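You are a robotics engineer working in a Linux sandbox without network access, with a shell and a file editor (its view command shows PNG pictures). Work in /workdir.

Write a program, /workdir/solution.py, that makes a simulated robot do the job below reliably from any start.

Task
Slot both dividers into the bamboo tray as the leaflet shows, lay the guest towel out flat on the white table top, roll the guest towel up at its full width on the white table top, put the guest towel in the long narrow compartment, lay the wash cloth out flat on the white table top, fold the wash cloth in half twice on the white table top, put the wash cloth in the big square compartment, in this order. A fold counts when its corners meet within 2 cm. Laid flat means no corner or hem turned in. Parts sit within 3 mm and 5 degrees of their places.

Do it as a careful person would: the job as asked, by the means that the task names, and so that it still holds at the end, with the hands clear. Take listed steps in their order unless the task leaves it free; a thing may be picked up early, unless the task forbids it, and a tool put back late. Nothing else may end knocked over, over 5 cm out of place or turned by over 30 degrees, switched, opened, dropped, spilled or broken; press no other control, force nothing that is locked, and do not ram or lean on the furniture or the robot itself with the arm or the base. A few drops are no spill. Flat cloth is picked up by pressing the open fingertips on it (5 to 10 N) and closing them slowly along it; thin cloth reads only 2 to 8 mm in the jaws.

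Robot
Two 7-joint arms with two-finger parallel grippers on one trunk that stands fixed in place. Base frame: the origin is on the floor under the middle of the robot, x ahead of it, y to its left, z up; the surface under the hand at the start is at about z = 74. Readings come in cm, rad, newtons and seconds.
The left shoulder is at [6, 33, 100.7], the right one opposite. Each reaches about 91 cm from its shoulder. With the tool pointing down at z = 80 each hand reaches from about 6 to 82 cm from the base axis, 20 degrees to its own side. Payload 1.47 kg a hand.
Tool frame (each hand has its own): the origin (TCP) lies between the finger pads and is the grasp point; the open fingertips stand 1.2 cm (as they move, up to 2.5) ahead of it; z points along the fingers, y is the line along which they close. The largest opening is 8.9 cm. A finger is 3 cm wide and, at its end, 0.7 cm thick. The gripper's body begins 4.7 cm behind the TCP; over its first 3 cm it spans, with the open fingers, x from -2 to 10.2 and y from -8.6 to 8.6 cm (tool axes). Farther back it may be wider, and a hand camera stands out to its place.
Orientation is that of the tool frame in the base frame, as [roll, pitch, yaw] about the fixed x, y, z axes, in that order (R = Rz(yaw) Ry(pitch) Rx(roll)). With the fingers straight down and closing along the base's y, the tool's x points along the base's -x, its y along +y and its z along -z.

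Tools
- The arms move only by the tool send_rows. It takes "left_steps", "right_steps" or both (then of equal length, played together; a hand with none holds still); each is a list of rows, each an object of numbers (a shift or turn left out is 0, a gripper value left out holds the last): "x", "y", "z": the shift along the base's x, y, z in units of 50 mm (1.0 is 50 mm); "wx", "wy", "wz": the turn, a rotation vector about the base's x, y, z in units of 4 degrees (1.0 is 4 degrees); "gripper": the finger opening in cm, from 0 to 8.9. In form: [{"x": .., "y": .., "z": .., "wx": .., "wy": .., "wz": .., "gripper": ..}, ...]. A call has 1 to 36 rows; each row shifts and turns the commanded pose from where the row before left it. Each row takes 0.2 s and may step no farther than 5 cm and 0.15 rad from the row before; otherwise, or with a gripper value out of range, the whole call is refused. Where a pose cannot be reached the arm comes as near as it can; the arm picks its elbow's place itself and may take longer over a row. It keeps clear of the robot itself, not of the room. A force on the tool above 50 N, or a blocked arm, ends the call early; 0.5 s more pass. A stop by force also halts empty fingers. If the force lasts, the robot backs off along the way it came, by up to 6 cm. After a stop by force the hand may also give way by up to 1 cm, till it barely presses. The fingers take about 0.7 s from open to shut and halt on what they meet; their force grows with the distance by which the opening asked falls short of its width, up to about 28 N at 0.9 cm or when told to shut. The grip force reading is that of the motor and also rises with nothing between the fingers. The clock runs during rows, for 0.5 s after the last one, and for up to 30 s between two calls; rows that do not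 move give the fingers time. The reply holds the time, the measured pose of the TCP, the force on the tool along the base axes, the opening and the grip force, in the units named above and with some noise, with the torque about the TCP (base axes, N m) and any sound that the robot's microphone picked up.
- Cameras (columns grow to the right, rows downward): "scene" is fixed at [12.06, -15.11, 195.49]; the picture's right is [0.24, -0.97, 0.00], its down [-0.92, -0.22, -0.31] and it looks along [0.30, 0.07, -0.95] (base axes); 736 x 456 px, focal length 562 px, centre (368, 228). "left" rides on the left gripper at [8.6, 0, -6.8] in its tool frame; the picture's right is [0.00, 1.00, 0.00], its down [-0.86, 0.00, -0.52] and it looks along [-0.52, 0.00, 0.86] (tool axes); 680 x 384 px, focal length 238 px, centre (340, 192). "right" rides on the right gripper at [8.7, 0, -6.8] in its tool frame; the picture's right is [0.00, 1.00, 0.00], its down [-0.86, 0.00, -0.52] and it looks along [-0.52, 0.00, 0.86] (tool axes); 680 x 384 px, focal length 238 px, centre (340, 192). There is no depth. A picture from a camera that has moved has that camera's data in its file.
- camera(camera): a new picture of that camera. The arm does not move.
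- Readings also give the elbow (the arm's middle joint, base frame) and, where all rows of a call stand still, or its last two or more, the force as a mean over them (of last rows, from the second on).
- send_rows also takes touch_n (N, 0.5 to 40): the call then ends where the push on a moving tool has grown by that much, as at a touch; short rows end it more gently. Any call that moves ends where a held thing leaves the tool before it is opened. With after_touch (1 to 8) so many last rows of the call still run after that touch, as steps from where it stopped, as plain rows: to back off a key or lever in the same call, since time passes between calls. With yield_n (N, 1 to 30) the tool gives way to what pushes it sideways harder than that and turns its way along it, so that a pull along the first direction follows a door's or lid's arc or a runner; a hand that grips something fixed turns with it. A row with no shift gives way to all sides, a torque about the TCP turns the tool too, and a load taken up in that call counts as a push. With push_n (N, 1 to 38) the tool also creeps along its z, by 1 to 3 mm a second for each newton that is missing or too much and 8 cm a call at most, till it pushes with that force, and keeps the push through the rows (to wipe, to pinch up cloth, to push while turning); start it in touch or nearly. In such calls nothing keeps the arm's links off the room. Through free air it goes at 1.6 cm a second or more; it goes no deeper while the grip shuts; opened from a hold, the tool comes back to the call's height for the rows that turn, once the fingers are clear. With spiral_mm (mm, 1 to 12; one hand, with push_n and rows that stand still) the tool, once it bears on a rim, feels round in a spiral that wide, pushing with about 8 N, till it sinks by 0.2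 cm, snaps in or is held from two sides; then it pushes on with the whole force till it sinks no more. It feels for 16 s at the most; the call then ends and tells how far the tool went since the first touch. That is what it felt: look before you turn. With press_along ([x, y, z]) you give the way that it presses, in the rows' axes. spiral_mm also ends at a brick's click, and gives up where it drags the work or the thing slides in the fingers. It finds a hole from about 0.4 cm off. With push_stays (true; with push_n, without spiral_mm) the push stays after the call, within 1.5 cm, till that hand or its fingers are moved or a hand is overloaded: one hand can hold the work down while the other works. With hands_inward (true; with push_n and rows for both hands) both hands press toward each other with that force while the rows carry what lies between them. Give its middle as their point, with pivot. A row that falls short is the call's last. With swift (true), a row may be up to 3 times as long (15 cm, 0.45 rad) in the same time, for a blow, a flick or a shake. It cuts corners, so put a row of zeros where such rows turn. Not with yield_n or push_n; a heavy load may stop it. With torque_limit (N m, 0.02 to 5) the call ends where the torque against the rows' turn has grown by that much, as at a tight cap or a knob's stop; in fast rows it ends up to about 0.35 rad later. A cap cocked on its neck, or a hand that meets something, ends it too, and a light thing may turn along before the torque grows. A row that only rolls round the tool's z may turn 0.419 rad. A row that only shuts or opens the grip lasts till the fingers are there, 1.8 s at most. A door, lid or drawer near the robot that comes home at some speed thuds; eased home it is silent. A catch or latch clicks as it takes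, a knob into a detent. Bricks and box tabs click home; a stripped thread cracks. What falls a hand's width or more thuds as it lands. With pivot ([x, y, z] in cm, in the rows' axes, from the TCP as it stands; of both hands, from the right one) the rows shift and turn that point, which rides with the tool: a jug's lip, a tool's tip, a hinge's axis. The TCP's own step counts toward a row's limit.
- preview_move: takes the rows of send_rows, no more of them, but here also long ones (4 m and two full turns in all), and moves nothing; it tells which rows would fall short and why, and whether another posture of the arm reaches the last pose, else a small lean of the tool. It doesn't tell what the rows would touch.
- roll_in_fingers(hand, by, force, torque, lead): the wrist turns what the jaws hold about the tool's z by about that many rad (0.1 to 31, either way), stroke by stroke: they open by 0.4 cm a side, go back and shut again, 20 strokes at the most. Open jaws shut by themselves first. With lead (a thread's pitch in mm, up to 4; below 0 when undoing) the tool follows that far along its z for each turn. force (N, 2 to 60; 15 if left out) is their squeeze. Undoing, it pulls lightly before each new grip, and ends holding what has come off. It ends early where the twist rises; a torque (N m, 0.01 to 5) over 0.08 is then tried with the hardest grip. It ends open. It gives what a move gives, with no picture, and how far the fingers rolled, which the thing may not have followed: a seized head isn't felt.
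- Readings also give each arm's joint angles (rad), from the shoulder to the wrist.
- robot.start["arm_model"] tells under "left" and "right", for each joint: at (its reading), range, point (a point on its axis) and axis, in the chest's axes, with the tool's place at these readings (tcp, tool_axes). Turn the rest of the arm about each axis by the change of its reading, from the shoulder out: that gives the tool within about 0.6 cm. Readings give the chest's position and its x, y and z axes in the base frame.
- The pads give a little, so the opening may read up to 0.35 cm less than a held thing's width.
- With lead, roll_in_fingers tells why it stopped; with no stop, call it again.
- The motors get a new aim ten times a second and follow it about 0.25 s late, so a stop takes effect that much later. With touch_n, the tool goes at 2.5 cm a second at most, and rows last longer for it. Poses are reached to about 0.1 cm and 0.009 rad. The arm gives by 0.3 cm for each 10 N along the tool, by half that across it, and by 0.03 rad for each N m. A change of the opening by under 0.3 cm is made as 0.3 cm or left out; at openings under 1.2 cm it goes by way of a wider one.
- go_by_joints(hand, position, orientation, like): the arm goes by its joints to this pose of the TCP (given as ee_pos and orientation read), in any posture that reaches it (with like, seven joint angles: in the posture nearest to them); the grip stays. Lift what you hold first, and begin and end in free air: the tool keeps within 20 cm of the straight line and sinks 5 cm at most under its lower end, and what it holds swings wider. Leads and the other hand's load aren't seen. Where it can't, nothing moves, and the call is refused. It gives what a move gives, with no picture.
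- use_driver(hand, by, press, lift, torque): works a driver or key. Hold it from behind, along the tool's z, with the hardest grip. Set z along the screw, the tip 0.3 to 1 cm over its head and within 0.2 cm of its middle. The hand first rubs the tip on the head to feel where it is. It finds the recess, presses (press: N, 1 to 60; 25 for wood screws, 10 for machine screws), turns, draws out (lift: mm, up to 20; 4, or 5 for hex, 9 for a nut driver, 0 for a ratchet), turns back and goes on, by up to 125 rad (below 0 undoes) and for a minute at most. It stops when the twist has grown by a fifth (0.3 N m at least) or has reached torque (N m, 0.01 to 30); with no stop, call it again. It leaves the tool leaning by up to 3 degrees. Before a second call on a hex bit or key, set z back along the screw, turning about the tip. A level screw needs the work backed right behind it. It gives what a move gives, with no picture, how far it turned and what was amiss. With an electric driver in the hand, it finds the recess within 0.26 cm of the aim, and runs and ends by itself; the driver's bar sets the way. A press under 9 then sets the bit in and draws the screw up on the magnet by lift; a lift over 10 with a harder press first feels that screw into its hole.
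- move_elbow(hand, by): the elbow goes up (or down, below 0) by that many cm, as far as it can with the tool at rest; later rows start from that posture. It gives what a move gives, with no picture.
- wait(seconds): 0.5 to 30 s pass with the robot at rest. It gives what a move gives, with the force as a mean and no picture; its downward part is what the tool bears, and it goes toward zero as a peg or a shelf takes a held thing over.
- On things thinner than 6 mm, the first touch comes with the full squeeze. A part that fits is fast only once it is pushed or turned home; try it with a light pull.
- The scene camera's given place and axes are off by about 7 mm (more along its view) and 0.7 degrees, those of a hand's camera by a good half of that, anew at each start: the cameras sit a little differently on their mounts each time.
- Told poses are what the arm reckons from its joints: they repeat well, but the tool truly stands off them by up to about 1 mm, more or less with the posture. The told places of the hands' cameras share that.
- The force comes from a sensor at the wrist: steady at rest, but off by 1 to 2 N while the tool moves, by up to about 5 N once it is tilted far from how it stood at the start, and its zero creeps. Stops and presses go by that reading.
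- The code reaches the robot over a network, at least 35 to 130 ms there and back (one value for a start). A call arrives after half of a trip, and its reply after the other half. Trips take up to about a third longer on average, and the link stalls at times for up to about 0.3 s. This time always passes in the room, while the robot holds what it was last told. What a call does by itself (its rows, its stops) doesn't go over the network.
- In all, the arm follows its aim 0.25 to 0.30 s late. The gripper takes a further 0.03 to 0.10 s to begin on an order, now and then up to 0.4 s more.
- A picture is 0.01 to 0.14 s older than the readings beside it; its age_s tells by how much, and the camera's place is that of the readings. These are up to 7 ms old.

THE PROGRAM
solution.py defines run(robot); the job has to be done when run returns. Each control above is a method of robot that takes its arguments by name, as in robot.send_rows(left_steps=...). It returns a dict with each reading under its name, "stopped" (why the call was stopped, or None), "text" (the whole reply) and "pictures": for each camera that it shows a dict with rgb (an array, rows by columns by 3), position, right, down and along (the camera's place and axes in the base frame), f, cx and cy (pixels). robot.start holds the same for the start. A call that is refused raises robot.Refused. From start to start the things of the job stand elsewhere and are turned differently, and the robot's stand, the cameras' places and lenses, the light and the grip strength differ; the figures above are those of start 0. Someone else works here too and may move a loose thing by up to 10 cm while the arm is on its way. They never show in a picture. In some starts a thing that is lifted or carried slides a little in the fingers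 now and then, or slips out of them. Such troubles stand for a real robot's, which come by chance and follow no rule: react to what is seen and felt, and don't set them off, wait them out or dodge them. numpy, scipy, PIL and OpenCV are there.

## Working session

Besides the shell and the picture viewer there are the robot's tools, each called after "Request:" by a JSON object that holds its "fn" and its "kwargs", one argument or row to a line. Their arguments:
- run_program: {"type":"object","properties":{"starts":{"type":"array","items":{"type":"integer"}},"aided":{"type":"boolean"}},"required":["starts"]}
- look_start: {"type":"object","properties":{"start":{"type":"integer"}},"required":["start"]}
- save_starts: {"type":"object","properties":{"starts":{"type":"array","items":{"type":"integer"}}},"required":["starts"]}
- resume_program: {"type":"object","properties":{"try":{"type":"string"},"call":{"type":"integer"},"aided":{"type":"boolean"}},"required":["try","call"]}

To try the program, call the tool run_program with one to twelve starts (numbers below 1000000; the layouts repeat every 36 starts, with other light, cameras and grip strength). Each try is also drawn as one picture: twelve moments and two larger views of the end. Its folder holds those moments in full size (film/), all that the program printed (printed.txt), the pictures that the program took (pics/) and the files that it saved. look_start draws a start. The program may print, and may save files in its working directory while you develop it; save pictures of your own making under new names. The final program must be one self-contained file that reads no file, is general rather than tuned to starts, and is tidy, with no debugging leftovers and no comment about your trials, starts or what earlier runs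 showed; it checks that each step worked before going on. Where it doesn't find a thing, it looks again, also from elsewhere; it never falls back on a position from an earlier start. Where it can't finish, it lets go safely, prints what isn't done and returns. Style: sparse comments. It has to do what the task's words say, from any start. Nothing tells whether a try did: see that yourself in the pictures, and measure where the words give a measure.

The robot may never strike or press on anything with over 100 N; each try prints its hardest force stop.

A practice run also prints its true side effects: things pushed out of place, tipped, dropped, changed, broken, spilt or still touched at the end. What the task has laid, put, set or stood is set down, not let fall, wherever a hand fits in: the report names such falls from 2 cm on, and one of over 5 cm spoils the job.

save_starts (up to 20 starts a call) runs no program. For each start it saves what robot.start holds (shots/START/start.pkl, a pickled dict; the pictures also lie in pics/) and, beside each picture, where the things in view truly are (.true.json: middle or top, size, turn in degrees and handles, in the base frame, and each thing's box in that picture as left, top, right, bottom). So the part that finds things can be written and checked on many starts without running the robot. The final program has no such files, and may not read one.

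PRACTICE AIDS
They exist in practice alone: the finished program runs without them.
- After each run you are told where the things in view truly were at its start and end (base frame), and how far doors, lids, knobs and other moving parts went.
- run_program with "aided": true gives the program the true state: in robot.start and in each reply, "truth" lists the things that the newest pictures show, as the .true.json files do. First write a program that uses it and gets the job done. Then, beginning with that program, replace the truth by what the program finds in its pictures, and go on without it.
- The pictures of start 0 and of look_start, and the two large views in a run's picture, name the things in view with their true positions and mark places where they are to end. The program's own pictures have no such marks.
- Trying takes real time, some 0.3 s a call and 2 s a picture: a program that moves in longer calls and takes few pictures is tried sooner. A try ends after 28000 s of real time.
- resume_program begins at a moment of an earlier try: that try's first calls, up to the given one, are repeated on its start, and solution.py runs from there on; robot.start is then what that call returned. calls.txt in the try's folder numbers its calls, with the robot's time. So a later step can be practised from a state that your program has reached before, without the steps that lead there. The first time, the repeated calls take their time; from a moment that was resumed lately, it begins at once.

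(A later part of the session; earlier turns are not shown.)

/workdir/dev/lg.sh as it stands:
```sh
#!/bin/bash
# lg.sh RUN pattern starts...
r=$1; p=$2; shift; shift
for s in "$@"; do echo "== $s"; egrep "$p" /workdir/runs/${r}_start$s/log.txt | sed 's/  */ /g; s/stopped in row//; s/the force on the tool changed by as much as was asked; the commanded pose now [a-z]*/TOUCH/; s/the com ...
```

Request:
{"fn": "run_program", "kwargs": {
  "starts": [28,9,19,7,13,16,26,30,18,5,11,33],
  "aided": true
}}

```text
start 28: the program ran to its end; ended at 725 s after 277 calls; force stops 0; side effects: none; picture: runs/059_start28/film.png
truly, at the start (base frame, cm): bamboo tray middle [59.2, -64.4, 76.2], turned -89.0 degrees; long divider middle [68.7, -29.4, 76.9], turned -93.0 degrees; short divider middle [64.1, -29.1, 76.9], turned -93.0 degrees; guest towel middle [47.0, 15.9, 76.1], its own corners [[36.2, 11.0, 74.5], [50.2, 5.6, 77.1], [59.4, 7.1, 74.7], [40.1, 19.5, 76.4]], 28% lying open; white table top top [69.0, -20.0, 74.0], turned -90.0 degrees; long narrow compartment top [59.0, -54.4, 74.6], turned -89.0 degrees; wash cloth middle [76.2, 13.7, 75.9], its own corners [[86.8, 5.0, 74.3], [77.9, 16.0, 74.2], [74.1, 24.6, 74.3], [68.1, 5.5, 74.8]], 33% lying open; big square compartment top [52.8, -69.6, 74.6], turned -89.0 degrees
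truly, at the end (base frame, cm): bamboo tray middle [59.2, -64.4, 76.2], turned -89.0 degrees; long divider middle [68.7, -29.4, 76.9], turned -93.0 degrees; short divider middle [64.1, -29.1, 76.9], turned -93.0 degrees; guest towel middle [76.5, 39.1, 75.6], its own corners [[58.2, 32.3, 74.5], [84.1, 29.1, 74.4], [90.0, 32.9, 74.8], [69.7, 39.6, 77.2]], 42% lying open; white table top top [69.0, -20.0, 74.0], turned -90.0 degrees; long narrow compartment top [59.0, -54.4, 74.6], turned -89.0 degrees; wash cloth middle [60.6, 0.9, 75.3], its own corners [[59.7, 18.5, 74.3], [52.7, 2.2, 74.3], [66.9, -5.4, 74.3], [50.6, -7.0, 74.3]], 40% lying open; big square compartment top [52.8, -69.6, 74.6], turned -89.0 degrees; divider rack middle [66.5, -30.0, 74.9], turned -93.0 degrees

start 9: the program ran to its end; ended at 724 s after 297 calls; force stops 0; side effects: none; picture: runs/059_start9/film.png
truly, at the start (base frame, cm): bamboo tray middle [58.7, -56.5, 76.2], turned -92.0 degrees; long divider middle [73.7, -20.2, 76.9], turned -103.0 degrees; short divider middle [69.2, -19.2, 76.9], turned -103.0 degrees; guest towel middle [51.4, 25.8, 76.2], its own corners [[40.2, 21.6, 74.5], [55.9, 18.2, 76.0], [64.3, 16.1, 74.5], [43.3, 29.0, 78.9]], 28% lying open; white table top top [74.0, -10.0, 74.0], turned -90.0 degrees; long narrow compartment top [59.0, -46.5, 74.6], turned -92.0 degrees; wash cloth middle [78.6, 20.5, 76.1], its own corners [[87.7, 11.1, 74.3], [80.4, 22.7, 74.3], [78.5, 30.2, 74.9], [71.7, 14.7, 74.8]], 28% lying open; big square compartment top [52.0, -61.4, 74.6], turned -92.0 degrees; divider rack middle [71.5, -20.4, 74.9], turned -103.0 degrees
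truly, at the end (base frame, cm): bamboo tray middle [58.7, -56.5, 76.2], turned -92.0 degrees; long divider middle [73.7, -20.2, 76.9], turned -103.0 degrees; short divider middle [69.2, -19.2, 76.9], turned -103.0 degrees; guest towel middle [78.2, 49.0, 75.8], its own corners [[69.2, 38.0, 74.6], [81.8, 42.3, 77.5], [89.5, 38.6, 74.3], [70.1, 51.4, 79.3]], 31% lying open; white table top top [74.0, -10.0, 74.0], turned -90.0 degrees; long narrow compartment top [59.0, -46.5, 74.6], turned -92.0 degrees; wash cloth middle [57.4, 13.6, 74.3], its own corners [[43.8, -0.3, 74.3], [44.1, 27.3, 74.6], [70.6, 27.3, 74.3], [71.2, 0.6, 74.3]], 100% lying open; big square compartment top [52.0, -61.4, 74.6], turned -92.0 degrees; divider rack middle [71.5, -20.4, 74.9], turned -103.0 degrees

start 19: the program ran to its end; ended at 710 s after 288 calls; force stops 1, the hardest at 50 N; side effects: none; picture: runs/059_start19/film.png
truly, at the start (base frame, cm): bamboo tray middle [45.9, -53.0, 76.2], turned -4.0 degrees; long divider middle [67.1, -22.0, 76.9], turned -97.0 degrees; short divider middle [62.6, -21.4, 76.9], turned -97.0 degrees; guest towel middle [36.2, 20.9, 76.1], its own corners [[25.5, 16.3, 74.5], [40.0, 11.2, 76.9], [49.0, 11.9, 74.7], [27.7, 23.6, 78.4]], 29% lying open; white table top top [59.0, -15.0, 74.0], turned -90.0 degrees; long narrow compartment top [35.8, -52.3, 74.6], turned -4.0 degrees; wash cloth middle [64.7, 12.8, 76.0], its own corners [[72.7, 2.0, 74.3], [67.0, 14.9, 74.2], [65.6, 23.3, 74.6], [55.3, 7.7, 74.8]], 30% lying open; big square compartment top [50.4, -59.9, 74.6], turned -4.0 degrees
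truly, at the end (base frame, cm): bamboo tray middle [45.9, -53.0, 76.2], turned -4.0 degrees; long divider middle [67.1, -22.0, 76.9], turned -97.0 degrees; short divider middle [62.6, -21.4, 76.9], turned -97.0 degrees; guest towel middle [72.7, 44.1, 75.9], its own corners [[67.9, 31.3, 74.6], [79.2, 35.1, 75.1], [85.8, 38.1, 74.8], [64.0, 43.1, 78.7]], 32% lying open; white table top top [59.0, -15.0, 74.0], turned -90.0 degrees; long narrow compartment top [35.8, -52.3, 74.6], turned -4.0 degrees; wash cloth middle [42.0, 14.7, 75.8], its own corners [[45.3, 9.9, 74.3], [47.6, 8.3, 76.2], [46.4, 6.7, 75.2], [46.1, 6.7, 74.6]], 23% lying open; big square compartment top [50.4, -59.9, 74.6], turned -4.0 degrees

start 7: the program ran to its end; ended at 725 s after 301 calls; force stops 0; side effects: none; picture: runs/059_start7/film.png
truly, at the start (base frame, cm): bamboo tray middle [53.9, -57.3, 76.2], turned 7.0 degrees; long divider middle [76.7, -18.9, 76.9], turned -79.0 degrees; short divider middle [72.2, -19.8, 76.9], turned -79.0 degrees; guest towel middle [47.7, 20.4, 76.2], its own corners [[37.2, 15.5, 74.5], [48.0, 10.8, 76.4], [61.0, 11.6, 74.5], [39.0, 22.7, 78.4]], 27% lying open; white table top top [69.0, -15.0, 74.0], turned -90.0 degrees; long narrow compartment top [43.9, -58.6, 74.6], turned 7.0 degrees; wash cloth middle [74.8, 13.0, 76.0], its own corners [[84.2, 3.5, 74.3], [76.3, 14.9, 74.3], [73.2, 24.1, 74.3], [67.2, 5.9, 74.8]], 31% lying open; big square compartment top [59.7, -63.1, 74.6], turned 7.0 degrees
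truly, at the end (base frame, cm): bamboo tray middle [53.9, -57.3, 76.2], turned 7.0 degrees; long divider middle [76.7, -18.9, 76.9], turned -79.0 degrees; short divider middle [72.2, -19.8, 76.9], turned -79.0 degrees; guest towel middle [79.5, 44.9, 75.8], its own corners [[68.7, 35.9, 74.5], [78.1, 35.0, 76.8], [91.3, 36.0, 74.6], [71.1, 49.9, 77.8]], 31% lying open; white table top top [69.0, -15.0, 74.0], turned -90.0 degrees; long narrow compartment top [43.9, -58.6, 74.6], turned 7.0 degrees; wash cloth middle [58.7, -62.1, 75.8], its own corners [[65.3, -67.7, 75.0], [65.7, -67.0, 74.9], [67.0, -64.4, 76.4], [66.4, -67.4, 76.5]], 28% lying open; big square compartment top [59.7, -63.1, 74.6], turned 7.0 degrees; leaflet middle [85.3, -59.7, 87.3], turned -92.0 degrees

start 13: the program ran to its end; ended at 702 s after 339 calls; force stops 0; side effects: none; picture: runs/059_start13/film.png
truly, at the start (base frame, cm): bamboo tray middle [44.6, -59.5, 76.2], turned 160.0 degrees; long divider middle [55.1, -18.5, 76.9], turned -93.0 degrees; short divider middle [50.5, -18.3, 76.9], turned -93.0 degrees; guest towel middle [37.4, 24.9, 76.1], its own corners [[26.5, 23.3, 74.5], [39.3, 16.1, 74.3], [47.4, 12.3, 74.8], [29.0, 29.3, 79.8]], 29% lying open; white table top top [59.0, -15.0, 74.0], turned -90.0 degrees; long narrow compartment top [54.0, -63.0, 74.6], turned 160.0 degrees; wash cloth middle [64.8, 16.9, 75.9], its own corners [[71.9, 5.8, 74.3], [66.9, 18.5, 74.3], [64.8, 28.1, 74.3], [54.8, 10.6, 74.8]], 33% lying open; big square compartment top [42.1, -51.7, 74.6], turned 160.0 degrees; divider rack middle [52.9, -19.2, 74.9], turned -93.0 degrees
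truly, at the end (base frame, cm): bamboo tray middle [44.7, -59.5, 76.2], turned 160.0 degrees; long divider middle [49.0, -61.1, 77.1], turned -110.0 degrees; short divider middle [38.7, -61.3, 77.1], turned 160.0 degrees; guest towel middle [71.6, 43.8, 75.7], its own corners [[66.3, 29.4, 74.5], [80.1, 38.2, 77.1], [82.5, 37.1, 74.5], [63.1, 41.7, 78.6]], 33% lying open; white table top top [59.0, -15.0, 74.0], turned -90.0 degrees; long narrow compartment top [54.1, -63.0, 74.6], turned 160.0 degrees; wash cloth middle [45.5, 9.8, 74.6], its own corners [[52.1, 23.4, 76.0], [52.5, 23.1, 74.4], [51.4, -4.2, 74.3], [51.5, -3.9, 74.9]], 51% lying open; big square compartment top [42.2, -51.6, 74.6], turned 160.0 degrees; divider rack middle [53.1, -19.1, 74.9], turned -92.0 degrees

start 16: the program ran to its end; ended at 726 s after 340 calls; force stops 0; side effects: none; picture: runs/059_start16/film.png
truly, at the start (base frame, cm): bamboo tray middle [42.2, -54.4, 76.2], turned 0.0 degrees; long divider middle [54.1, -16.9, 76.9], turned -101.0 degrees; short divider middle [49.6, -16.0, 76.9], turned -101.0 degrees; guest towel middle [38.3, 23.4, 76.1], its own corners [[27.1, 19.7, 74.4], [41.3, 13.3, 76.9], [51.3, 13.6, 74.6], [30.0, 26.5, 78.9]], 29% lying open; white table top top [59.0, -15.0, 74.0], turned -90.0 degrees; long narrow compartment top [32.2, -54.4, 74.6], turned 0.0 degrees; wash cloth middle [68.8, 13.2, 75.9], its own corners [[73.5, 1.2, 74.3], [71.2, 14.2, 74.3], [71.8, 24.3, 74.3], [57.5, 9.3, 74.8]], 34% lying open; big square compartment top [47.3, -60.9, 74.6], turned 0.0 degrees; divider rack middle [51.9, -17.2, 74.9], turned -101.0 degrees
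truly, at the end (base frame, cm): bamboo tray middle [42.2, -54.5, 76.2], turned 0.0 degrees; long divider middle [37.6, -54.4, 77.1], turned 90.0 degrees; short divider middle [47.2, -50.7, 77.1], turned 180.0 degrees; guest towel middle [71.4, 45.3, 75.8], its own corners [[67.5, 31.6, 74.5], [78.6, 38.7, 77.5], [86.8, 41.2, 74.9], [63.4, 45.7, 79.8]], 32% lying open; white table top top [59.0, -15.0, 74.0], turned -90.0 degrees; long narrow compartment top [32.1, -54.5, 74.6], turned 0.0 degrees; wash cloth middle [41.9, 7.4, 75.1], its own corners [[50.4, -4.0, 74.3], [48.4, 6.6, 74.3], [45.9, 19.6, 74.8], [44.6, 21.3, 74.3]], 43% lying open; big square compartment top [47.2, -61.0, 74.6], turned 0.0 degrees; divider rack middle [51.9, -17.2, 74.9], turned -101.0 degrees

start 26: the program ran to its end; ended at 737 s after 322 calls; force stops 0; side effects: none; picture: runs/059_start26/film.png
truly, at the start (base frame, cm): bamboo tray middle [58.8, -41.8, 76.2], turned -6.0 degrees; long divider middle [85.6, 0.7, 76.5], turned -80.0 degrees; short divider middle [68.0, 0.3, 76.9], turned -114.0 degrees; guest towel middle [47.7, 35.3, 76.2], its own corners [[36.5, 32.6, 74.5], [47.0, 25.0, 77.1], [58.9, 24.5, 74.7], [39.0, 38.6, 78.8]], 28% lying open; white table top top [69.0, 0.0, 74.0], turned -90.0 degrees; long narrow compartment top [48.8, -40.8, 74.6], turned -6.0 degrees; wash cloth middle [75.1, 29.0, 76.1], its own corners [[82.5, 17.8, 74.3], [77.5, 31.2, 74.2], [75.8, 39.5, 74.7], [67.6, 24.5, 74.8]], 30% lying open; big square compartment top [63.2, -48.8, 74.6], turned -6.0 degrees; divider rack middle [70.0, -1.4, 74.9], turned -114.0 degrees
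truly, at the end (base frame, cm): bamboo tray middle [58.9, -41.9, 76.2], turned -5.0 degrees; long divider middle [54.4, -41.6, 77.1], turned 85.0 degrees; short divider middle [64.3, -38.7, 77.1], turned 175.0 degrees; guest towel middle [42.9, 23.1, 76.0], its own corners [[39.6, 9.5, 75.1], [37.6, 36.5, 76.9], [41.9, 36.5, 76.8], [44.3, 10.2, 76.5]], 22% lying open; white table top top [69.0, 0.0, 74.0], turned -90.0 degrees; long narrow compartment top [48.9, -41.0, 74.6], turned -5.0 degrees; wash cloth middle [80.4, 59.4, 75.7], its own corners [[93.5, 62.3, 75.5], [80.8, 62.3, 74.3], [72.2, 66.4, 74.3], [81.8, 46.9, 74.8]], 36% lying open; big square compartment top [63.3, -48.9, 74.6], turned -5.0 degrees; divider rack middle [70.0, -1.4, 74.9], turned -114.0 degrees

start 30: the program ran to its end; ended at 586 s after 280 calls; force stops 0; side effects: none; picture: runs/059_start30/film.png
truly, at the start (base frame, cm): bamboo tray middle [48.7, -39.0, 76.2], turned -3.0 degrees; long divider middle [60.9, 0.1, 76.9], turned -73.0 degrees; short divider middle [56.5, -1.2, 76.9], turned -73.0 degrees; guest towel middle [42.6, 32.6, 76.2], its own corners [[32.2, 27.8, 74.5], [42.6, 22.9, 76.1], [55.3, 23.5, 74.8], [33.8, 35.0, 78.4]], 28% lying open; white table top top [64.0, -5.0, 74.0], turned -90.0 degrees; wash cloth middle [75.0, 27.3, 75.9], its own corners [[79.4, 14.5, 74.3], [77.4, 28.5, 74.2], [77.8, 37.9, 74.3], [64.4, 23.6, 74.8]], 32% lying open; big square compartment top [53.4, -45.8, 74.6], turned -3.0 degrees; divider rack middle [59.1, -1.2, 74.9], turned -73.0 degrees; leaflet middle [84.3, -45.2, 87.3], turned -87.0 degrees
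truly, at the end (base frame, cm): bamboo tray middle [48.6, -39.2, 76.2], turned -3.0 degrees; long divider middle [44.0, -39.0, 77.1], turned 87.0 degrees; short divider middle [53.8, -35.6, 77.1], turned 177.0 degrees; guest towel middle [39.0, -38.8, 76.7], its own corners [[38.6, -25.5, 76.5], [39.8, -52.1, 77.4], [37.0, -48.6, 74.9], [34.5, -29.0, 74.9]], 21% lying open; white table top top [64.0, -5.0, 74.0], turned -90.0 degrees; long narrow compartment top [38.5, -38.7, 74.6], turned -3.0 degrees; wash cloth middle [78.7, 53.8, 75.7], its own corners [[89.2, 47.6, 74.6], [79.2, 56.5, 74.3], [68.4, 59.1, 74.3], [81.0, 44.0, 74.8]], 35% lying open; big square compartment top [53.3, -45.9, 74.6], turned -3.0 degrees

start 18: the program ran to its end; ended at 739 s after 315 calls; force stops 0; side effects: none; picture: runs/059_start18/film.png
truly, at the start (base frame, cm): bamboo tray middle [61.1, -45.3, 76.2], turned -6.0 degrees; long divider middle [73.3, -8.7, 76.9], turned -76.0 degrees; short divider middle [68.8, -9.8, 76.9], turned -76.0 degrees; guest towel middle [51.8, 32.5, 76.1], its own corners [[40.5, 29.1, 74.5], [50.9, 22.5, 76.7], [64.0, 22.5, 74.8], [43.1, 34.7, 78.0]], 29% lying open; white table top top [74.0, -5.0, 74.0], turned -90.0 degrees; long narrow compartment top [51.1, -44.2, 74.6], turned -6.0 degrees; wash cloth middle [83.3, 23.8, 76.0], its own corners [[86.3, 10.5, 74.3], [86.1, 24.5, 74.2], [88.7, 33.0, 74.4], [72.3, 22.2, 74.8]], 33% lying open; big square compartment top [65.4, -52.3, 74.6], turned -6.0 degrees; divider rack middle [71.4, -9.9, 74.9], turned -76.0 degrees
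truly, at the end (base frame, cm): bamboo tray middle [61.1, -45.5, 76.2], turned -6.0 degrees; long divider middle [56.5, -45.0, 77.1], turned 84.0 degrees; short divider middle [66.5, -42.2, 77.1], turned 174.0 degrees; guest towel middle [58.4, 22.3, 74.3], its own corners [[72.4, 2.5, 74.9], [44.8, 2.5, 74.3], [44.9, 42.4, 74.3], [72.6, 41.9, 74.6]], 100% lying open; white table top top [74.0, -5.0, 74.0], turned -90.0 degrees; long narrow compartment top [51.1, -44.4, 74.6], turned -6.0 degrees; wash cloth middle [80.3, 51.9, 75.4], its own corners [[85.8, 39.9, 74.6], [83.5, 53.7, 74.3], [79.0, 63.3, 74.3], [72.1, 42.7, 74.8]], 39% lying open; big square compartment top [65.4, -52.4, 74.6], turned -6.0 degrees; divider rack middle [71.2, -10.0, 74.9], turned -78.0 degrees

start 5: the program ran to its end; ended at 573 s after 283 calls; force stops 0; side effects: none; picture: runs/059_start5/film.png
truly, at the start (base frame, cm): bamboo tray middle [44.3, -43.4, 76.2], turned 87.0 degrees; long divider middle [60.7, -8.3, 76.9], turned -98.0 degrees; short divider middle [56.2, -7.7, 76.9], turned -98.0 degrees; guest towel middle [36.6, 28.4, 76.2], its own corners [[25.5, 24.4, 74.4], [39.5, 18.8, 77.1], [49.3, 18.1, 74.4], [27.7, 30.9, 78.6]], 29% lying open; white table top top [59.0, -10.0, 74.0], turned -90.0 degrees; long narrow compartment top [43.9, -53.4, 74.6], turned 87.0 degrees; wash cloth middle [65.3, 15.6, 76.1], its own corners [[75.6, 7.0, 74.3], [67.3, 18.0, 74.2], [64.4, 26.2, 74.3], [56.7, 7.7, 74.7]], 33% lying open; big square compartment top [51.0, -38.6, 74.6], turned 87.0 degrees; divider rack middle [58.6, -8.8, 74.9], turned -98.0 degrees
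truly, at the end (base frame, cm): bamboo tray middle [44.3, -43.5, 76.2], turned 87.0 degrees; long divider middle [44.2, -48.2, 77.1], turned 177.0 degrees; short divider middle [40.8, -38.3, 77.1], turned -92.0 degrees; guest towel middle [43.7, -54.1, 76.5], its own corners [[57.0, -54.6, 75.6], [30.9, -51.4, 75.5], [31.4, -48.8, 76.3], [56.5, -50.0, 74.9]], 22% lying open; white table top top [59.0, -10.0, 74.0], turned -90.0 degrees; long narrow compartment top [43.9, -53.5, 74.6], turned 87.0 degrees; wash cloth middle [74.5, 49.2, 75.7], its own corners [[84.7, 57.8, 74.3], [73.3, 51.8, 74.2], [63.8, 51.8, 74.3], [79.7, 38.2, 74.6]], 34% lying open; big square compartment top [51.1, -38.7, 74.6], turned 87.0 degrees

start 11: the program ran to its end; ended at 597 s after 289 calls; force stops 0; side effects: none; picture: runs/059_start11/film.png
truly, at the start (base frame, cm): bamboo tray middle [61.2, -52.5, 76.2], turned 94.0 degrees; long divider middle [70.1, -10.4, 76.9], turned -79.0 degrees; short divider middle [65.6, -11.3, 76.9], turned -79.0 degrees; guest towel middle [51.5, 28.1, 76.1], its own corners [[41.0, 23.6, 74.5], [53.7, 18.3, 77.5], [64.3, 19.2, 74.8], [43.7, 32.6, 76.6]], 28% lying open; white table top top [74.0, -5.0, 74.0], turned -90.0 degrees; long narrow compartment top [61.9, -62.6, 74.6], turned 94.0 degrees; wash cloth middle [82.6, 22.9, 76.0], its own corners [[89.6, 11.5, 74.3], [85.2, 24.9, 74.2], [84.2, 33.2, 74.7], [72.6, 18.7, 74.8]], 30% lying open; big square compartment top [67.4, -47.1, 74.6], turned 94.0 degrees; divider rack middle [68.2, -11.6, 74.9], turned -79.0 degrees
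truly, at the end (base frame, cm): bamboo tray middle [61.4, -52.5, 76.2], turned 94.0 degrees; long divider middle [61.8, -57.1, 77.1], turned -176.0 degrees; short divider middle [57.3, -47.8, 77.1], turned 94.0 degrees; guest towel middle [61.8, -62.5, 76.8], its own corners [[74.8, -65.0, 75.9], [49.2, -62.2, 77.0], [48.3, -60.3, 77.8], [74.5, -58.4, 78.1]], 19% lying open; white table top top [74.0, -5.0, 74.0], turned -90.0 degrees; long narrow compartment top [62.1, -62.5, 74.6], turned 94.0 degrees; wash cloth middle [79.1, 48.2, 75.7], its own corners [[89.0, 42.1, 74.6], [79.5, 51.6, 74.3], [68.6, 52.9, 74.3], [83.1, 38.9, 74.8]], 34% lying open; big square compartment top [67.6, -47.0, 74.6], turned 94.0 degrees

start 33: the program ran to its end; ended at 712 s after 326 calls; force stops 0; side effects: none; picture: runs/059_start33/film.png
truly, at the start (base frame, cm): bamboo tray middle [42.6, -19.8, 76.2], turned -177.0 degrees; long divider middle [67.1, -11.0, 76.9], turned -90.0 degrees; short divider middle [62.5, -11.0, 76.9], turned -90.0 degrees; guest towel middle [37.0, 33.7, 76.1], its own corners [[25.9, 30.4, 74.5], [39.1, 23.0, 77.0], [48.7, 23.4, 74.9], [28.3, 36.0, 78.6]], 29% lying open; white table top top [59.0, -5.0, 74.0], turned -90.0 degrees; long narrow compartment top [52.7, -19.2, 74.6], turned -177.0 degrees; wash cloth middle [63.7, 20.4, 76.0], its own corners [[69.4, 9.0, 74.3], [66.1, 21.7, 74.3], [66.6, 31.5, 74.3], [52.8, 15.7, 74.8]], 32% lying open; big square compartment top [37.2, -13.6, 74.6], turned -177.0 degrees; divider rack middle [65.0, -11.8, 74.9], turned -90.0 degrees
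truly, at the end (base frame, cm): bamboo tray middle [42.8, -19.6, 76.2], turned -177.0 degrees; long divider middle [47.4, -19.2, 77.1], turned -87.0 degrees; short divider middle [38.1, -23.6, 77.1], turned -176.0 degrees; guest towel middle [48.4, 17.7, 74.8], its own corners [[43.6, 32.0, 74.9], [42.0, 4.6, 74.9], [63.1, 2.4, 74.3], [65.7, 30.1, 74.4]], 67% lying open; white table top top [59.0, -5.0, 74.0], turned -90.0 degrees; long narrow compartment top [52.8, -19.0, 74.6], turned -177.0 degrees; wash cloth middle [73.6, 54.5, 75.5], its own corners [[82.1, 45.9, 74.7], [74.8, 58.4, 74.3], [60.9, 56.8, 74.3], [77.1, 43.5, 74.7]], 37% lying open; divider rack middle [65.6, -11.8, 74.9], turned -89.0 degrees
```

```bash
cd /workdir && python3 dev/sm.py 059 && W=200 dev/lg.sh 059 'VARIANT|ERR|PEEL|EXC|FAIL|\] fold |folded|stowed|STOP' 28 9 19 7 13 16; wc -l src/*.py
```

```text
== 5: !r !r lane(24.50,60.25,37,4.70) 1w.33 sl 2w.34 park 3g.29 W 4g.78 T 5g.99 @300s [flat 6:29.9x28.2 F 7:25.7x27.9 A 8:18.1x29.0 B 9:16.5x28.4 A 10:8.5x29.4 B 11:10.0x29.2 refind_tray in8.8,,26.22],79.6 stow:True@573s
== 7: lane(34,55.50,37.50,1.30) 1g.28 sl 2g.28 sl 3g.29 park 4w.30 sl 5w.33 6w.46 W 7w.99 @208s [flat fold 8:13.9x28.3 ok(13.8x28.1 gap0.6) d1.0,1.0,26.1,26.8,27.1,27.8 fold 9:14.0x15.3 ok(15.0x13.7 gap1.5) d0.3,0.8,1.0,3.1,3.5,3.7 10w.28 SHtop 11w.43 W 12w1.00 @375s [flat fold 13:13.8x28.0 ok(13.7x27.8 gap0.8) d0.2,0.9,26.4,26.6,27.1,27.3 fold 14:14.4x14.4 ok(14.1x14.1 gap0.9) d0.2,0.8,1.0,1.1,1.2,1.7 15w.27 SHtop 16w.42 17w.50 W 18w.99 T 19w.89 W 20w1.02 @629s [flat fold 21:13.9x28.2 ok(13.8x28.0 gap0.6) d0.4,0.8,26.9,27.1,27.6,27.8 fold 22:14.4x14.5 ok(14.2x14.2 gap0.9) d0.4,0.8,0.8,1.5,1.8,2.2 in[15.38,15.04],78.3 d0.8,0.8,1.1,2.9,3.1,3.7 stow:True@725s
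== 9: lane(39,60.75,42.50,-0.50) 1g.28 sl 2g.30 park 3w.30 sl 4w.35 W 5w.79 W 6w1.02 @200s [flat fold 7:13.9x28.1 ok(13.8x27.9 gap0.5) d0.4,0.6,27.0,27.2,27.6,27.8 fold 8:14.1x14.4 ok(14.1x13.8 gap0.7) d0.4,0.6,0.7,1.0,1.1,1.6 9w.27 SHtop 10w.27 W 11w.41 W 12w.80 W 13w1.01 @452s [flat fold 14:13.7x28.2 ok(13.6x27.9 gap0.6) d0.1,0.2,27.0,27.1,27.2,27.3 fold 15:14.0x14.9 ok(14.6x13.6 gap1.1) d0.3,0.6,0.8,2.0,2.3,2.4 in[14.27,13.77],79.4 d2.5,3.8,8.2,8.4,11.7,11.9 stow:True@550s 16w.26 set_down retrieve 17w.25 SHtop 18w.29 set_down 19w.29 W
== 11: lane(38.75,65,42.25,-1.10) 1w.32 sl 2w.34 park 3g.29 W 4g.80 T 5g.99 T 6g1.00 @340s [flat 7:31.1x27.9 F 8:27.2x27.8 A 9:16.8x29.0 B 10:15.7x28.9 A 11:7.7x30.3 B 12:8.1x29.8 in8.05,26.56],80.0 stow:True@597s
== 13: lane(23.50,55.75,37,-4.60) 1g.29 sl 2g.33 park 3w.34 4w.56 W 5w.98 T 6w.99 @348s [flat fold 7:14.0x28.1 ok(14.0x27.9 gap0.8) d0.3,0.9,26.9,27.1,27.8,28.0 fold 8:14.1x14.6 ok(14.3x13.8 gap0.8) d0.3,0.4,0.6,3.8,3.9,3.9 in[14.78,14.88],78.4 d0.5,0.9,1.3,2.3,2.5,3.4 stow:True@449s 9w.28 set_down retrieve 10w.24 SHtop 11w.42 W 12w.42 W 13w.44 W 14w1.01 @675s [flat fold
== 16: lane(23.25,54.50,37,-3.70) 1g.29 sl 2g.32 park 3w.35 W 4w1.00 T 5w.99 @308s [flat fold 6:13.9x28.2 ok(13.8x28.1 gap0.8) d1.0,1.1,26.4,26.7,27.2,27.5 fold 7:15.0x14.9 ok(14.6x14.6 gap1.2) d0.3,0.7,1.0,2.5,3.2,3.4 in[15.15,14.61],78.7 d0.4,0.6,0.7,3.9,4.1,4.5 stow:True@405s 8w.29 set_down retrieve 9w.26 SHtop 10w.51 W 11w1.01 @546s [flat fold 12:13.8x28.2 ok(13.7x27.9 gap0.4) d0.4,0.6,27.0,27.3,27.4,27.7 fold 13:14.4x14.3 ok(14.0x14.1 gap0.7) d0.4,0.5,0.7,0.8,1.0,1.2 in[15.61,14.28],78.1 d1.6,1.7,2.0,3.1,3.1,4.8 stow:True@641s 14w.30 set_down retrieve 15w.25 SHtop
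== 18: lane(39.25,65.25,42.75,2.50) 1w.33 sl 2w.38 park 3g.28 SLIPPED set_down 4g.22 W 5g.48 W 6g.78 W 7g.83 W 8g1.00 W 9g1.01 W 10g1.01 W 11g1.01 W 12g1.00 W 13g1.01 W
== 19: lane(24.25,55,37,-1.70) 1g.29 sl 2g.31 park 3w.30 4w.43 W 5w.98 @174s [flat fold 6:13.8x28.0 ok(13.7x27.8 gap0.7) d0.6,0.7,26.8,26.8,27.4,27.4 fold 7:14.4x14.0 ok(13.8x14.1 gap1.1) d0.6,0.7,1.2,1.5,1.8,2.5 8w.26 SHtop 9w.37 W 10w.66 W 11w1.00 @375s [flat !BLOCK fold 12:14.0x28.5 ok(13.9x28.3 gap0.9) d1.4,2.1,25.5,26.5,27.5,28.5 fold 13:14.3x14.6 ok(14.2x13.9 gap0.8) d0.2,1.4,1.5,1.9,1.9,2.7 14w.27 SHtop 15w.38 W 16w.72 T 17w1.01 @570s [flat fold 18:14.0x28.2 ok(13.9x28.0 gap0.7) d0.4,0.6,27.2,27.2,27.7,27.7 fold 19:14.0x14.6 ok(14.3x13.7 gap0.8) d0.5,1.3,1.3,1.6,1.7,2.3 in[14.31,14.29],78.5 d0.3,0.4,0.6,3.3,3.4,3.7 stow:True@668s 20w.28 set_down retrieve
== 26: !r !r !r lane(33.50,71,37,10.30) 1w.30 sl 2w.36 park 3g.28 W 4g.69 W 5g.81 W 6g1.00 T 7g1.00 @395s [flat SLIPPED set_down 8g.87 T 9g.86 W 10g1.00 @526s [flat 11:31.2x27.7 F 12:26.8x27.8 A 13:18.4x28.8 B 14:16.3x28.4 A 15:8.1x29.8 B
== 28: lane(33.50,50.25,37,-10.10) 1g.28 sl 2g.43 park 3w.34 sl 4w.42 5w.59 W 6w.77 W 7w.87 T 8w1.00 @291s [flat fold 9:13.9x28.2 ok(13.8x28.0 gap0.6) d0.1,0.5,26.9,27.0,27.4,27.5 fold 10:13.9x15.2 ok(14.9x13.6 gap1.2) d0.6,0.7,1.1,2.1,2.2,2.9 11w.27 SHtop 12w.48 W 13w.71 T 14w1.01 @496s [flat fold 15:14.1x28.6 ok(14.0x28.4 gap1.4) d1.7,1.9,26.1,27.2,27.8,28.8 fold 16:15.1x22.7 NO(22.2x14.8 gap6.7) d1.6,1.8,2.9,18.3,19.9,20.8 in79.0 d0.4,3.5,12.6,12.9,16.0,16.4 stow:False@597s 17w.34 set_down retrieve 18w.24 SHtop 19w.42 W
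== 30: !r !r lane(29,64,37,11.90) 1w.31 sl 2w.33 park 3g.28 W 4g.80 T 5g1.00 @322s [flat 6:31.4x27.8 F 7:26.8x28.0 A 8:16.0x28.9 B 9:17.2x28.4 A 10:9.6x29.6 B 11:8.4x29.3 in8.54,26.47],80.0 stow:True@586s
== 33: SLIPPED lane(24,65.25,37,5) 1w.33 sl 2w.36 park 3g.29 W 4g.77 T 5g1.00 @335s [flat 6:31.3x27.8 F 7:26.4x28.1 A 8:15.2x29.0 B 9:17.3x28.3 BADROLL set_down 10g.44 set_down 11g.44 T 12g.92 W 13g.93 T 14g1.00 @654s [flat 15:30.9x27.9 !r !r F
== 28
[0 0s] VARIANT {'SIDE': 3.0}
[129 318s] fold [0.49, 0.43]
[133 326s] folded True 13.8x28.0 gap0.6 [13.6, 13.6, 13.7]
[133 326s] ERR1 [0. 0.1 0.8] [0.3 0.4 1.6]
[149 356s] fold [0.52]
[153 363s] folded True 14.9x13.6 gap1.2 [14.8, 14.6, 13.5]
[153 363s] ERR2 nl [0.2 -0.6 1.2] nr [0.6 0.4 0.8] fl [-0.4 2.2 2.5] max 2.9
[208 524s] fold [0.29, 0.49]
[212 532s] folded True 14.0x28.4 gap1.4 [13.7, 13.7, 13.9]
[212 532s] ERR1 [-1.5 1.2 0.7] [0.6 1.6 0.6]
[220 558s] fold [1.36]
[224 566s] folded False 22.2x14.8 gap6.7 [15.7, 19.8, 14.1]
[224 566s] ERR2 nl [-1.8 -0.2 1.8] nr [0.6 1.5 0.6] fl [6.8 18.7 0.] max 20.8
[236 597s] stowed False
[236 597s] ERR2 nl [-3.5 12.4 0.8] nr [0.2 0.4 0.5] fl [-4.9 15.6 0.] max 16.4
[277 725s] FAILED time cap
== 9
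[0 0s] VARIANT {'SIDE': 4.2}
[102 229s] fold [0.45, 0.48]
[106 237s] folded True 13.8x27.9 gap0.5 [13.7, 13.7, 13.6]
[106 237s] ERR1 [-0.3 -0.2 0.7] [0. 0.6 0.6]
[122 264s] fold [1.2]
[126 272s] folded True 14.1x13.8 gap0.7 [14.3, 13.9, 13.5]
[126 272s] ERR2 nl [-0.4 -0.6 1.3] nr [0.1 0.4 0.5] fl [0. 1. 2.2] max 1.6
[209 481s] fold [0.48, 0.36]
[213 490s] folded True 13.6x27.9 gap0.6 [13.4, 13.5, 13.5]
[213 490s] ERR1 [-0.1 -0.1 0.6] [0. 0.2 0.6]
[221 514s] fold [0.45]
[225 521s] folded True 14.6x13.6 gap1.1 [14.5, 14.5, 14.3]
[225 521s] ERR2 nl [-0.6 -0.1 1.5] nr [0.1 0.3 0.5] fl [-0.3 2.3 1.8] max 2.4
[237 550s] stowed True
[237 550s] ERR2 nl [11.7 -2.1 -0.1] nr [3.5 -1.4 0.] fl [11.7 0.4 0.4] max 11.9
[297 724s] FAILED time cap
== 19
[0 0s] VARIANT {'SIDE': 3.0, 'BITE': 4.2}
[92 201s] fold [0.33, 0.49]
[96 209s] folded True 13.7x27.8 gap0.7 [13.5, 13.6, 13.5]
[96 209s] ERR1 [-0.7 0. 0.3] [-0.2 0.6 0.6]
[112 237s] fold [0.99]
[116 245s] folded True 13.8x14.1 gap1.1 [13.8, 13.6, 13.5]
[116 245s] ERR2 nl [-1.3 -0.8 1.3] nr [-0.2 0.6 0.6] fl [0.2 1.2 1.2] max 2.5
[167 388s] STOP {'push_n': 6}  4 (left hand): the force on the tool passed its limit at 50 N (the readings are from after the (([41.38, 21.43, 76.58]), ([-0.7, 1.1, 3.2])) (([41.99, 0.64, 76.59]), ([-
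[173 401s] fold [0.63, 0.53]
[177 409s] folded True 13.9x28.3 gap0.9 [13.6, 13.5, 13.8]
[177 409s] ERR1 [0.9 -1.9 2.1] [-0.8 -1.1 0.9]
[185 434s] fold [0.69]
[189 442s] folded True 14.2x13.9 gap0.8 [14.4, 14.0, 13.9]
[189 442s] ERR2 nl [-0.8 -1.3 1.1] nr [-0.8 -1.1 0.5] fl [-2.6 -0.6 1.8] max 2.7
[246 598s] fold [0.53, 0.49]
[250 606s] folded True 13.9x28.0 gap0.7 [13.6, 13.7, 13.6]
[250 606s] ERR1 [-0.4 0. 0.9] [-0.3 0.5 1.5]
[258 631s] fold [0.69]
[262 638s] folded True 14.3x13.7 gap0.8 [14.2, 14.2, 14.1]
[262 638s] ERR2 nl [-1.2 -0.6 1.3] nr [0. 0.5 0.8] fl [-0.6 1.6 2.7] max 2.3
[274 668s] stowed True
[274 668s] ERR2 nl [0.6 0.1 1.8] nr [0.3 0.2 0.8] fl [2.3 2.9 2.7] max 3.7
[288 710s] FAILED time cap
== 7
[0 0s] VARIANT {'SIDE': 4.2, 'LEAN': -0.15}
[108 237s] fold [0.44, 0.48]
[114 249s] folded True 13.8x28.1 gap0.6 [13.8, 13.6, 13.5]
[114 249s] ERR1 [0.1 1. 0.6] [0.8 0.6 0.9]
[130 277s] fold [0.76]
[134 284s] folded True 15.0x13.7 gap1.5 [15.0, 14.7, 13.9]
[134 284s] ERR2 nl [0.2 0.2 1.5] nr [0.9 0.5 0.5] fl [0.8 3.6 2.2] max 3.7
[175 402s] fold [0.36, 0.48]
[179 410s] folded True 13.7x27.8 gap0.8 [13.6, 13.4, 13.6]
[179 410s] ERR1 [-0.5 -0.7 1.1] [-0.1 -0.2 0.6]
[187 433s] fold [0.68]
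[191 440s] folded True 14.1x14.1 gap0.9 [14.1, 13.9, 13.9]
[191 440s] ERR2 nl [-0.7 -0.7 0.9] nr [-0.1 -0.2 0.6] fl [-0.4 1. 1.6] max 1.7
[273 656s] fold [0.6, 0.4]
[277 664s] folded True 13.8x28.0 gap0.6 [13.6, 13.6, 13.8]
[277 664s] ERR1 [0.3 -0.7 0.5] [-0.3 0.2 0.7]
[285 687s] fold [0.56]
[289 695s] folded True 14.2x14.2 gap0.9 [14.3, 14.0, 13.8]
[289 695s] ERR2 nl [-0.7 -0.3 1.9] nr [-0.2 0.3 0.6] fl [0. 1.8 1.9] max 2.2
[301 725s] stowed True
[301 725s] ERR2 nl [0.7 -0.4 1.6] nr [-0.4 -0.7 0.1] fl [1.3 2.6 1.5] max 3.7
[301 725s] FAILED time cap
== 13
[0 0s] VARIANT {'SIDE': 3.0}
[209 376s] fold [0.4, 0.5]
[213 384s] folded True 14.0x27.9 gap0.8 [13.9, 13.7, 13.7]
[213 384s] ERR1 [0.3 -0.9 0.5] [0.2 0.2 0.5]
[229 413s] fold [0.47]
[233 421s] folded True 14.3x13.8 gap0.8 [14.0, 14.2, 14.2]
[233 421s] ERR2 nl [-0.4 0. 1.6] nr [0.2 0.2 0.5] fl [-0.5 3.9 1.8] max 3.9
[245 449s] stowed True
[245 449s] ERR2 nl [0.5 0.1 1.4] nr [-0.5 -0.7 0.3] fl [0.8 2.4 1.9] max 3.4
[339 702s] fold [0.5, 0.76]
[339 702s] FAILED time cap
== 16
[0 0s] VARIANT {'SIDE': 4.2}
[189 334s] fold [0.56, 0.43]
[193 342s] folded True 13.8x28.1 gap0.8 [13.8, 13.6, 13.5]
[193 342s] ERR1 [-1. 0.3 2.] [0.7 0.8 0.3]
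[209 369s] fold [0.84]
[213 376s] folded True 14.6x14.6 gap1.2 [14.7, 14.4, 13.9]
[213 376s] ERR2 nl [0.3 0.1 1.7] nr [0.8 0.6 0.4] fl [1.6 3. 2.4] max 3.4
[225 405s] stowed True
[225 405s] ERR2 nl [0.5 0.4 1.1] nr [0.7 0.1 0.4] fl [2.2 3.9 2.2] max 4.5
[284 573s] fold [0.47, 0.53]
[288 581s] folded True 13.7x27.9 gap0.4 [13.6, 13.6, 13.5]
[288 581s] ERR1 [-0.4 -0.4 2.2] [0.1 -0.4 0.6]
[296 605s] fold [1.33]
[300 612s] folded True 14.0x14.1 gap0.7 [14.1, 13.7, 13.5]
[300 612s] ERR2 nl [0.4 -0.7 1.3] nr [0. -0.4 0.6] fl [0.5 0.5 1.7] max 1.2
[312 641s] stowed True
[312 641s] ERR2 nl [1.6 0. -0.2] nr [-1.3 -1.1 0.2] fl [2.5 1.8 1.] max 4.8
[340 726s] FAILED time cap
  239 src/bench.py
  527 src/cloth.py
  253 src/core.py
   21 src/main.py
  330 src/sight.py
  143 src/towel.py
   71 src/wash.py
  319 src/wood.py
 1903 total
```

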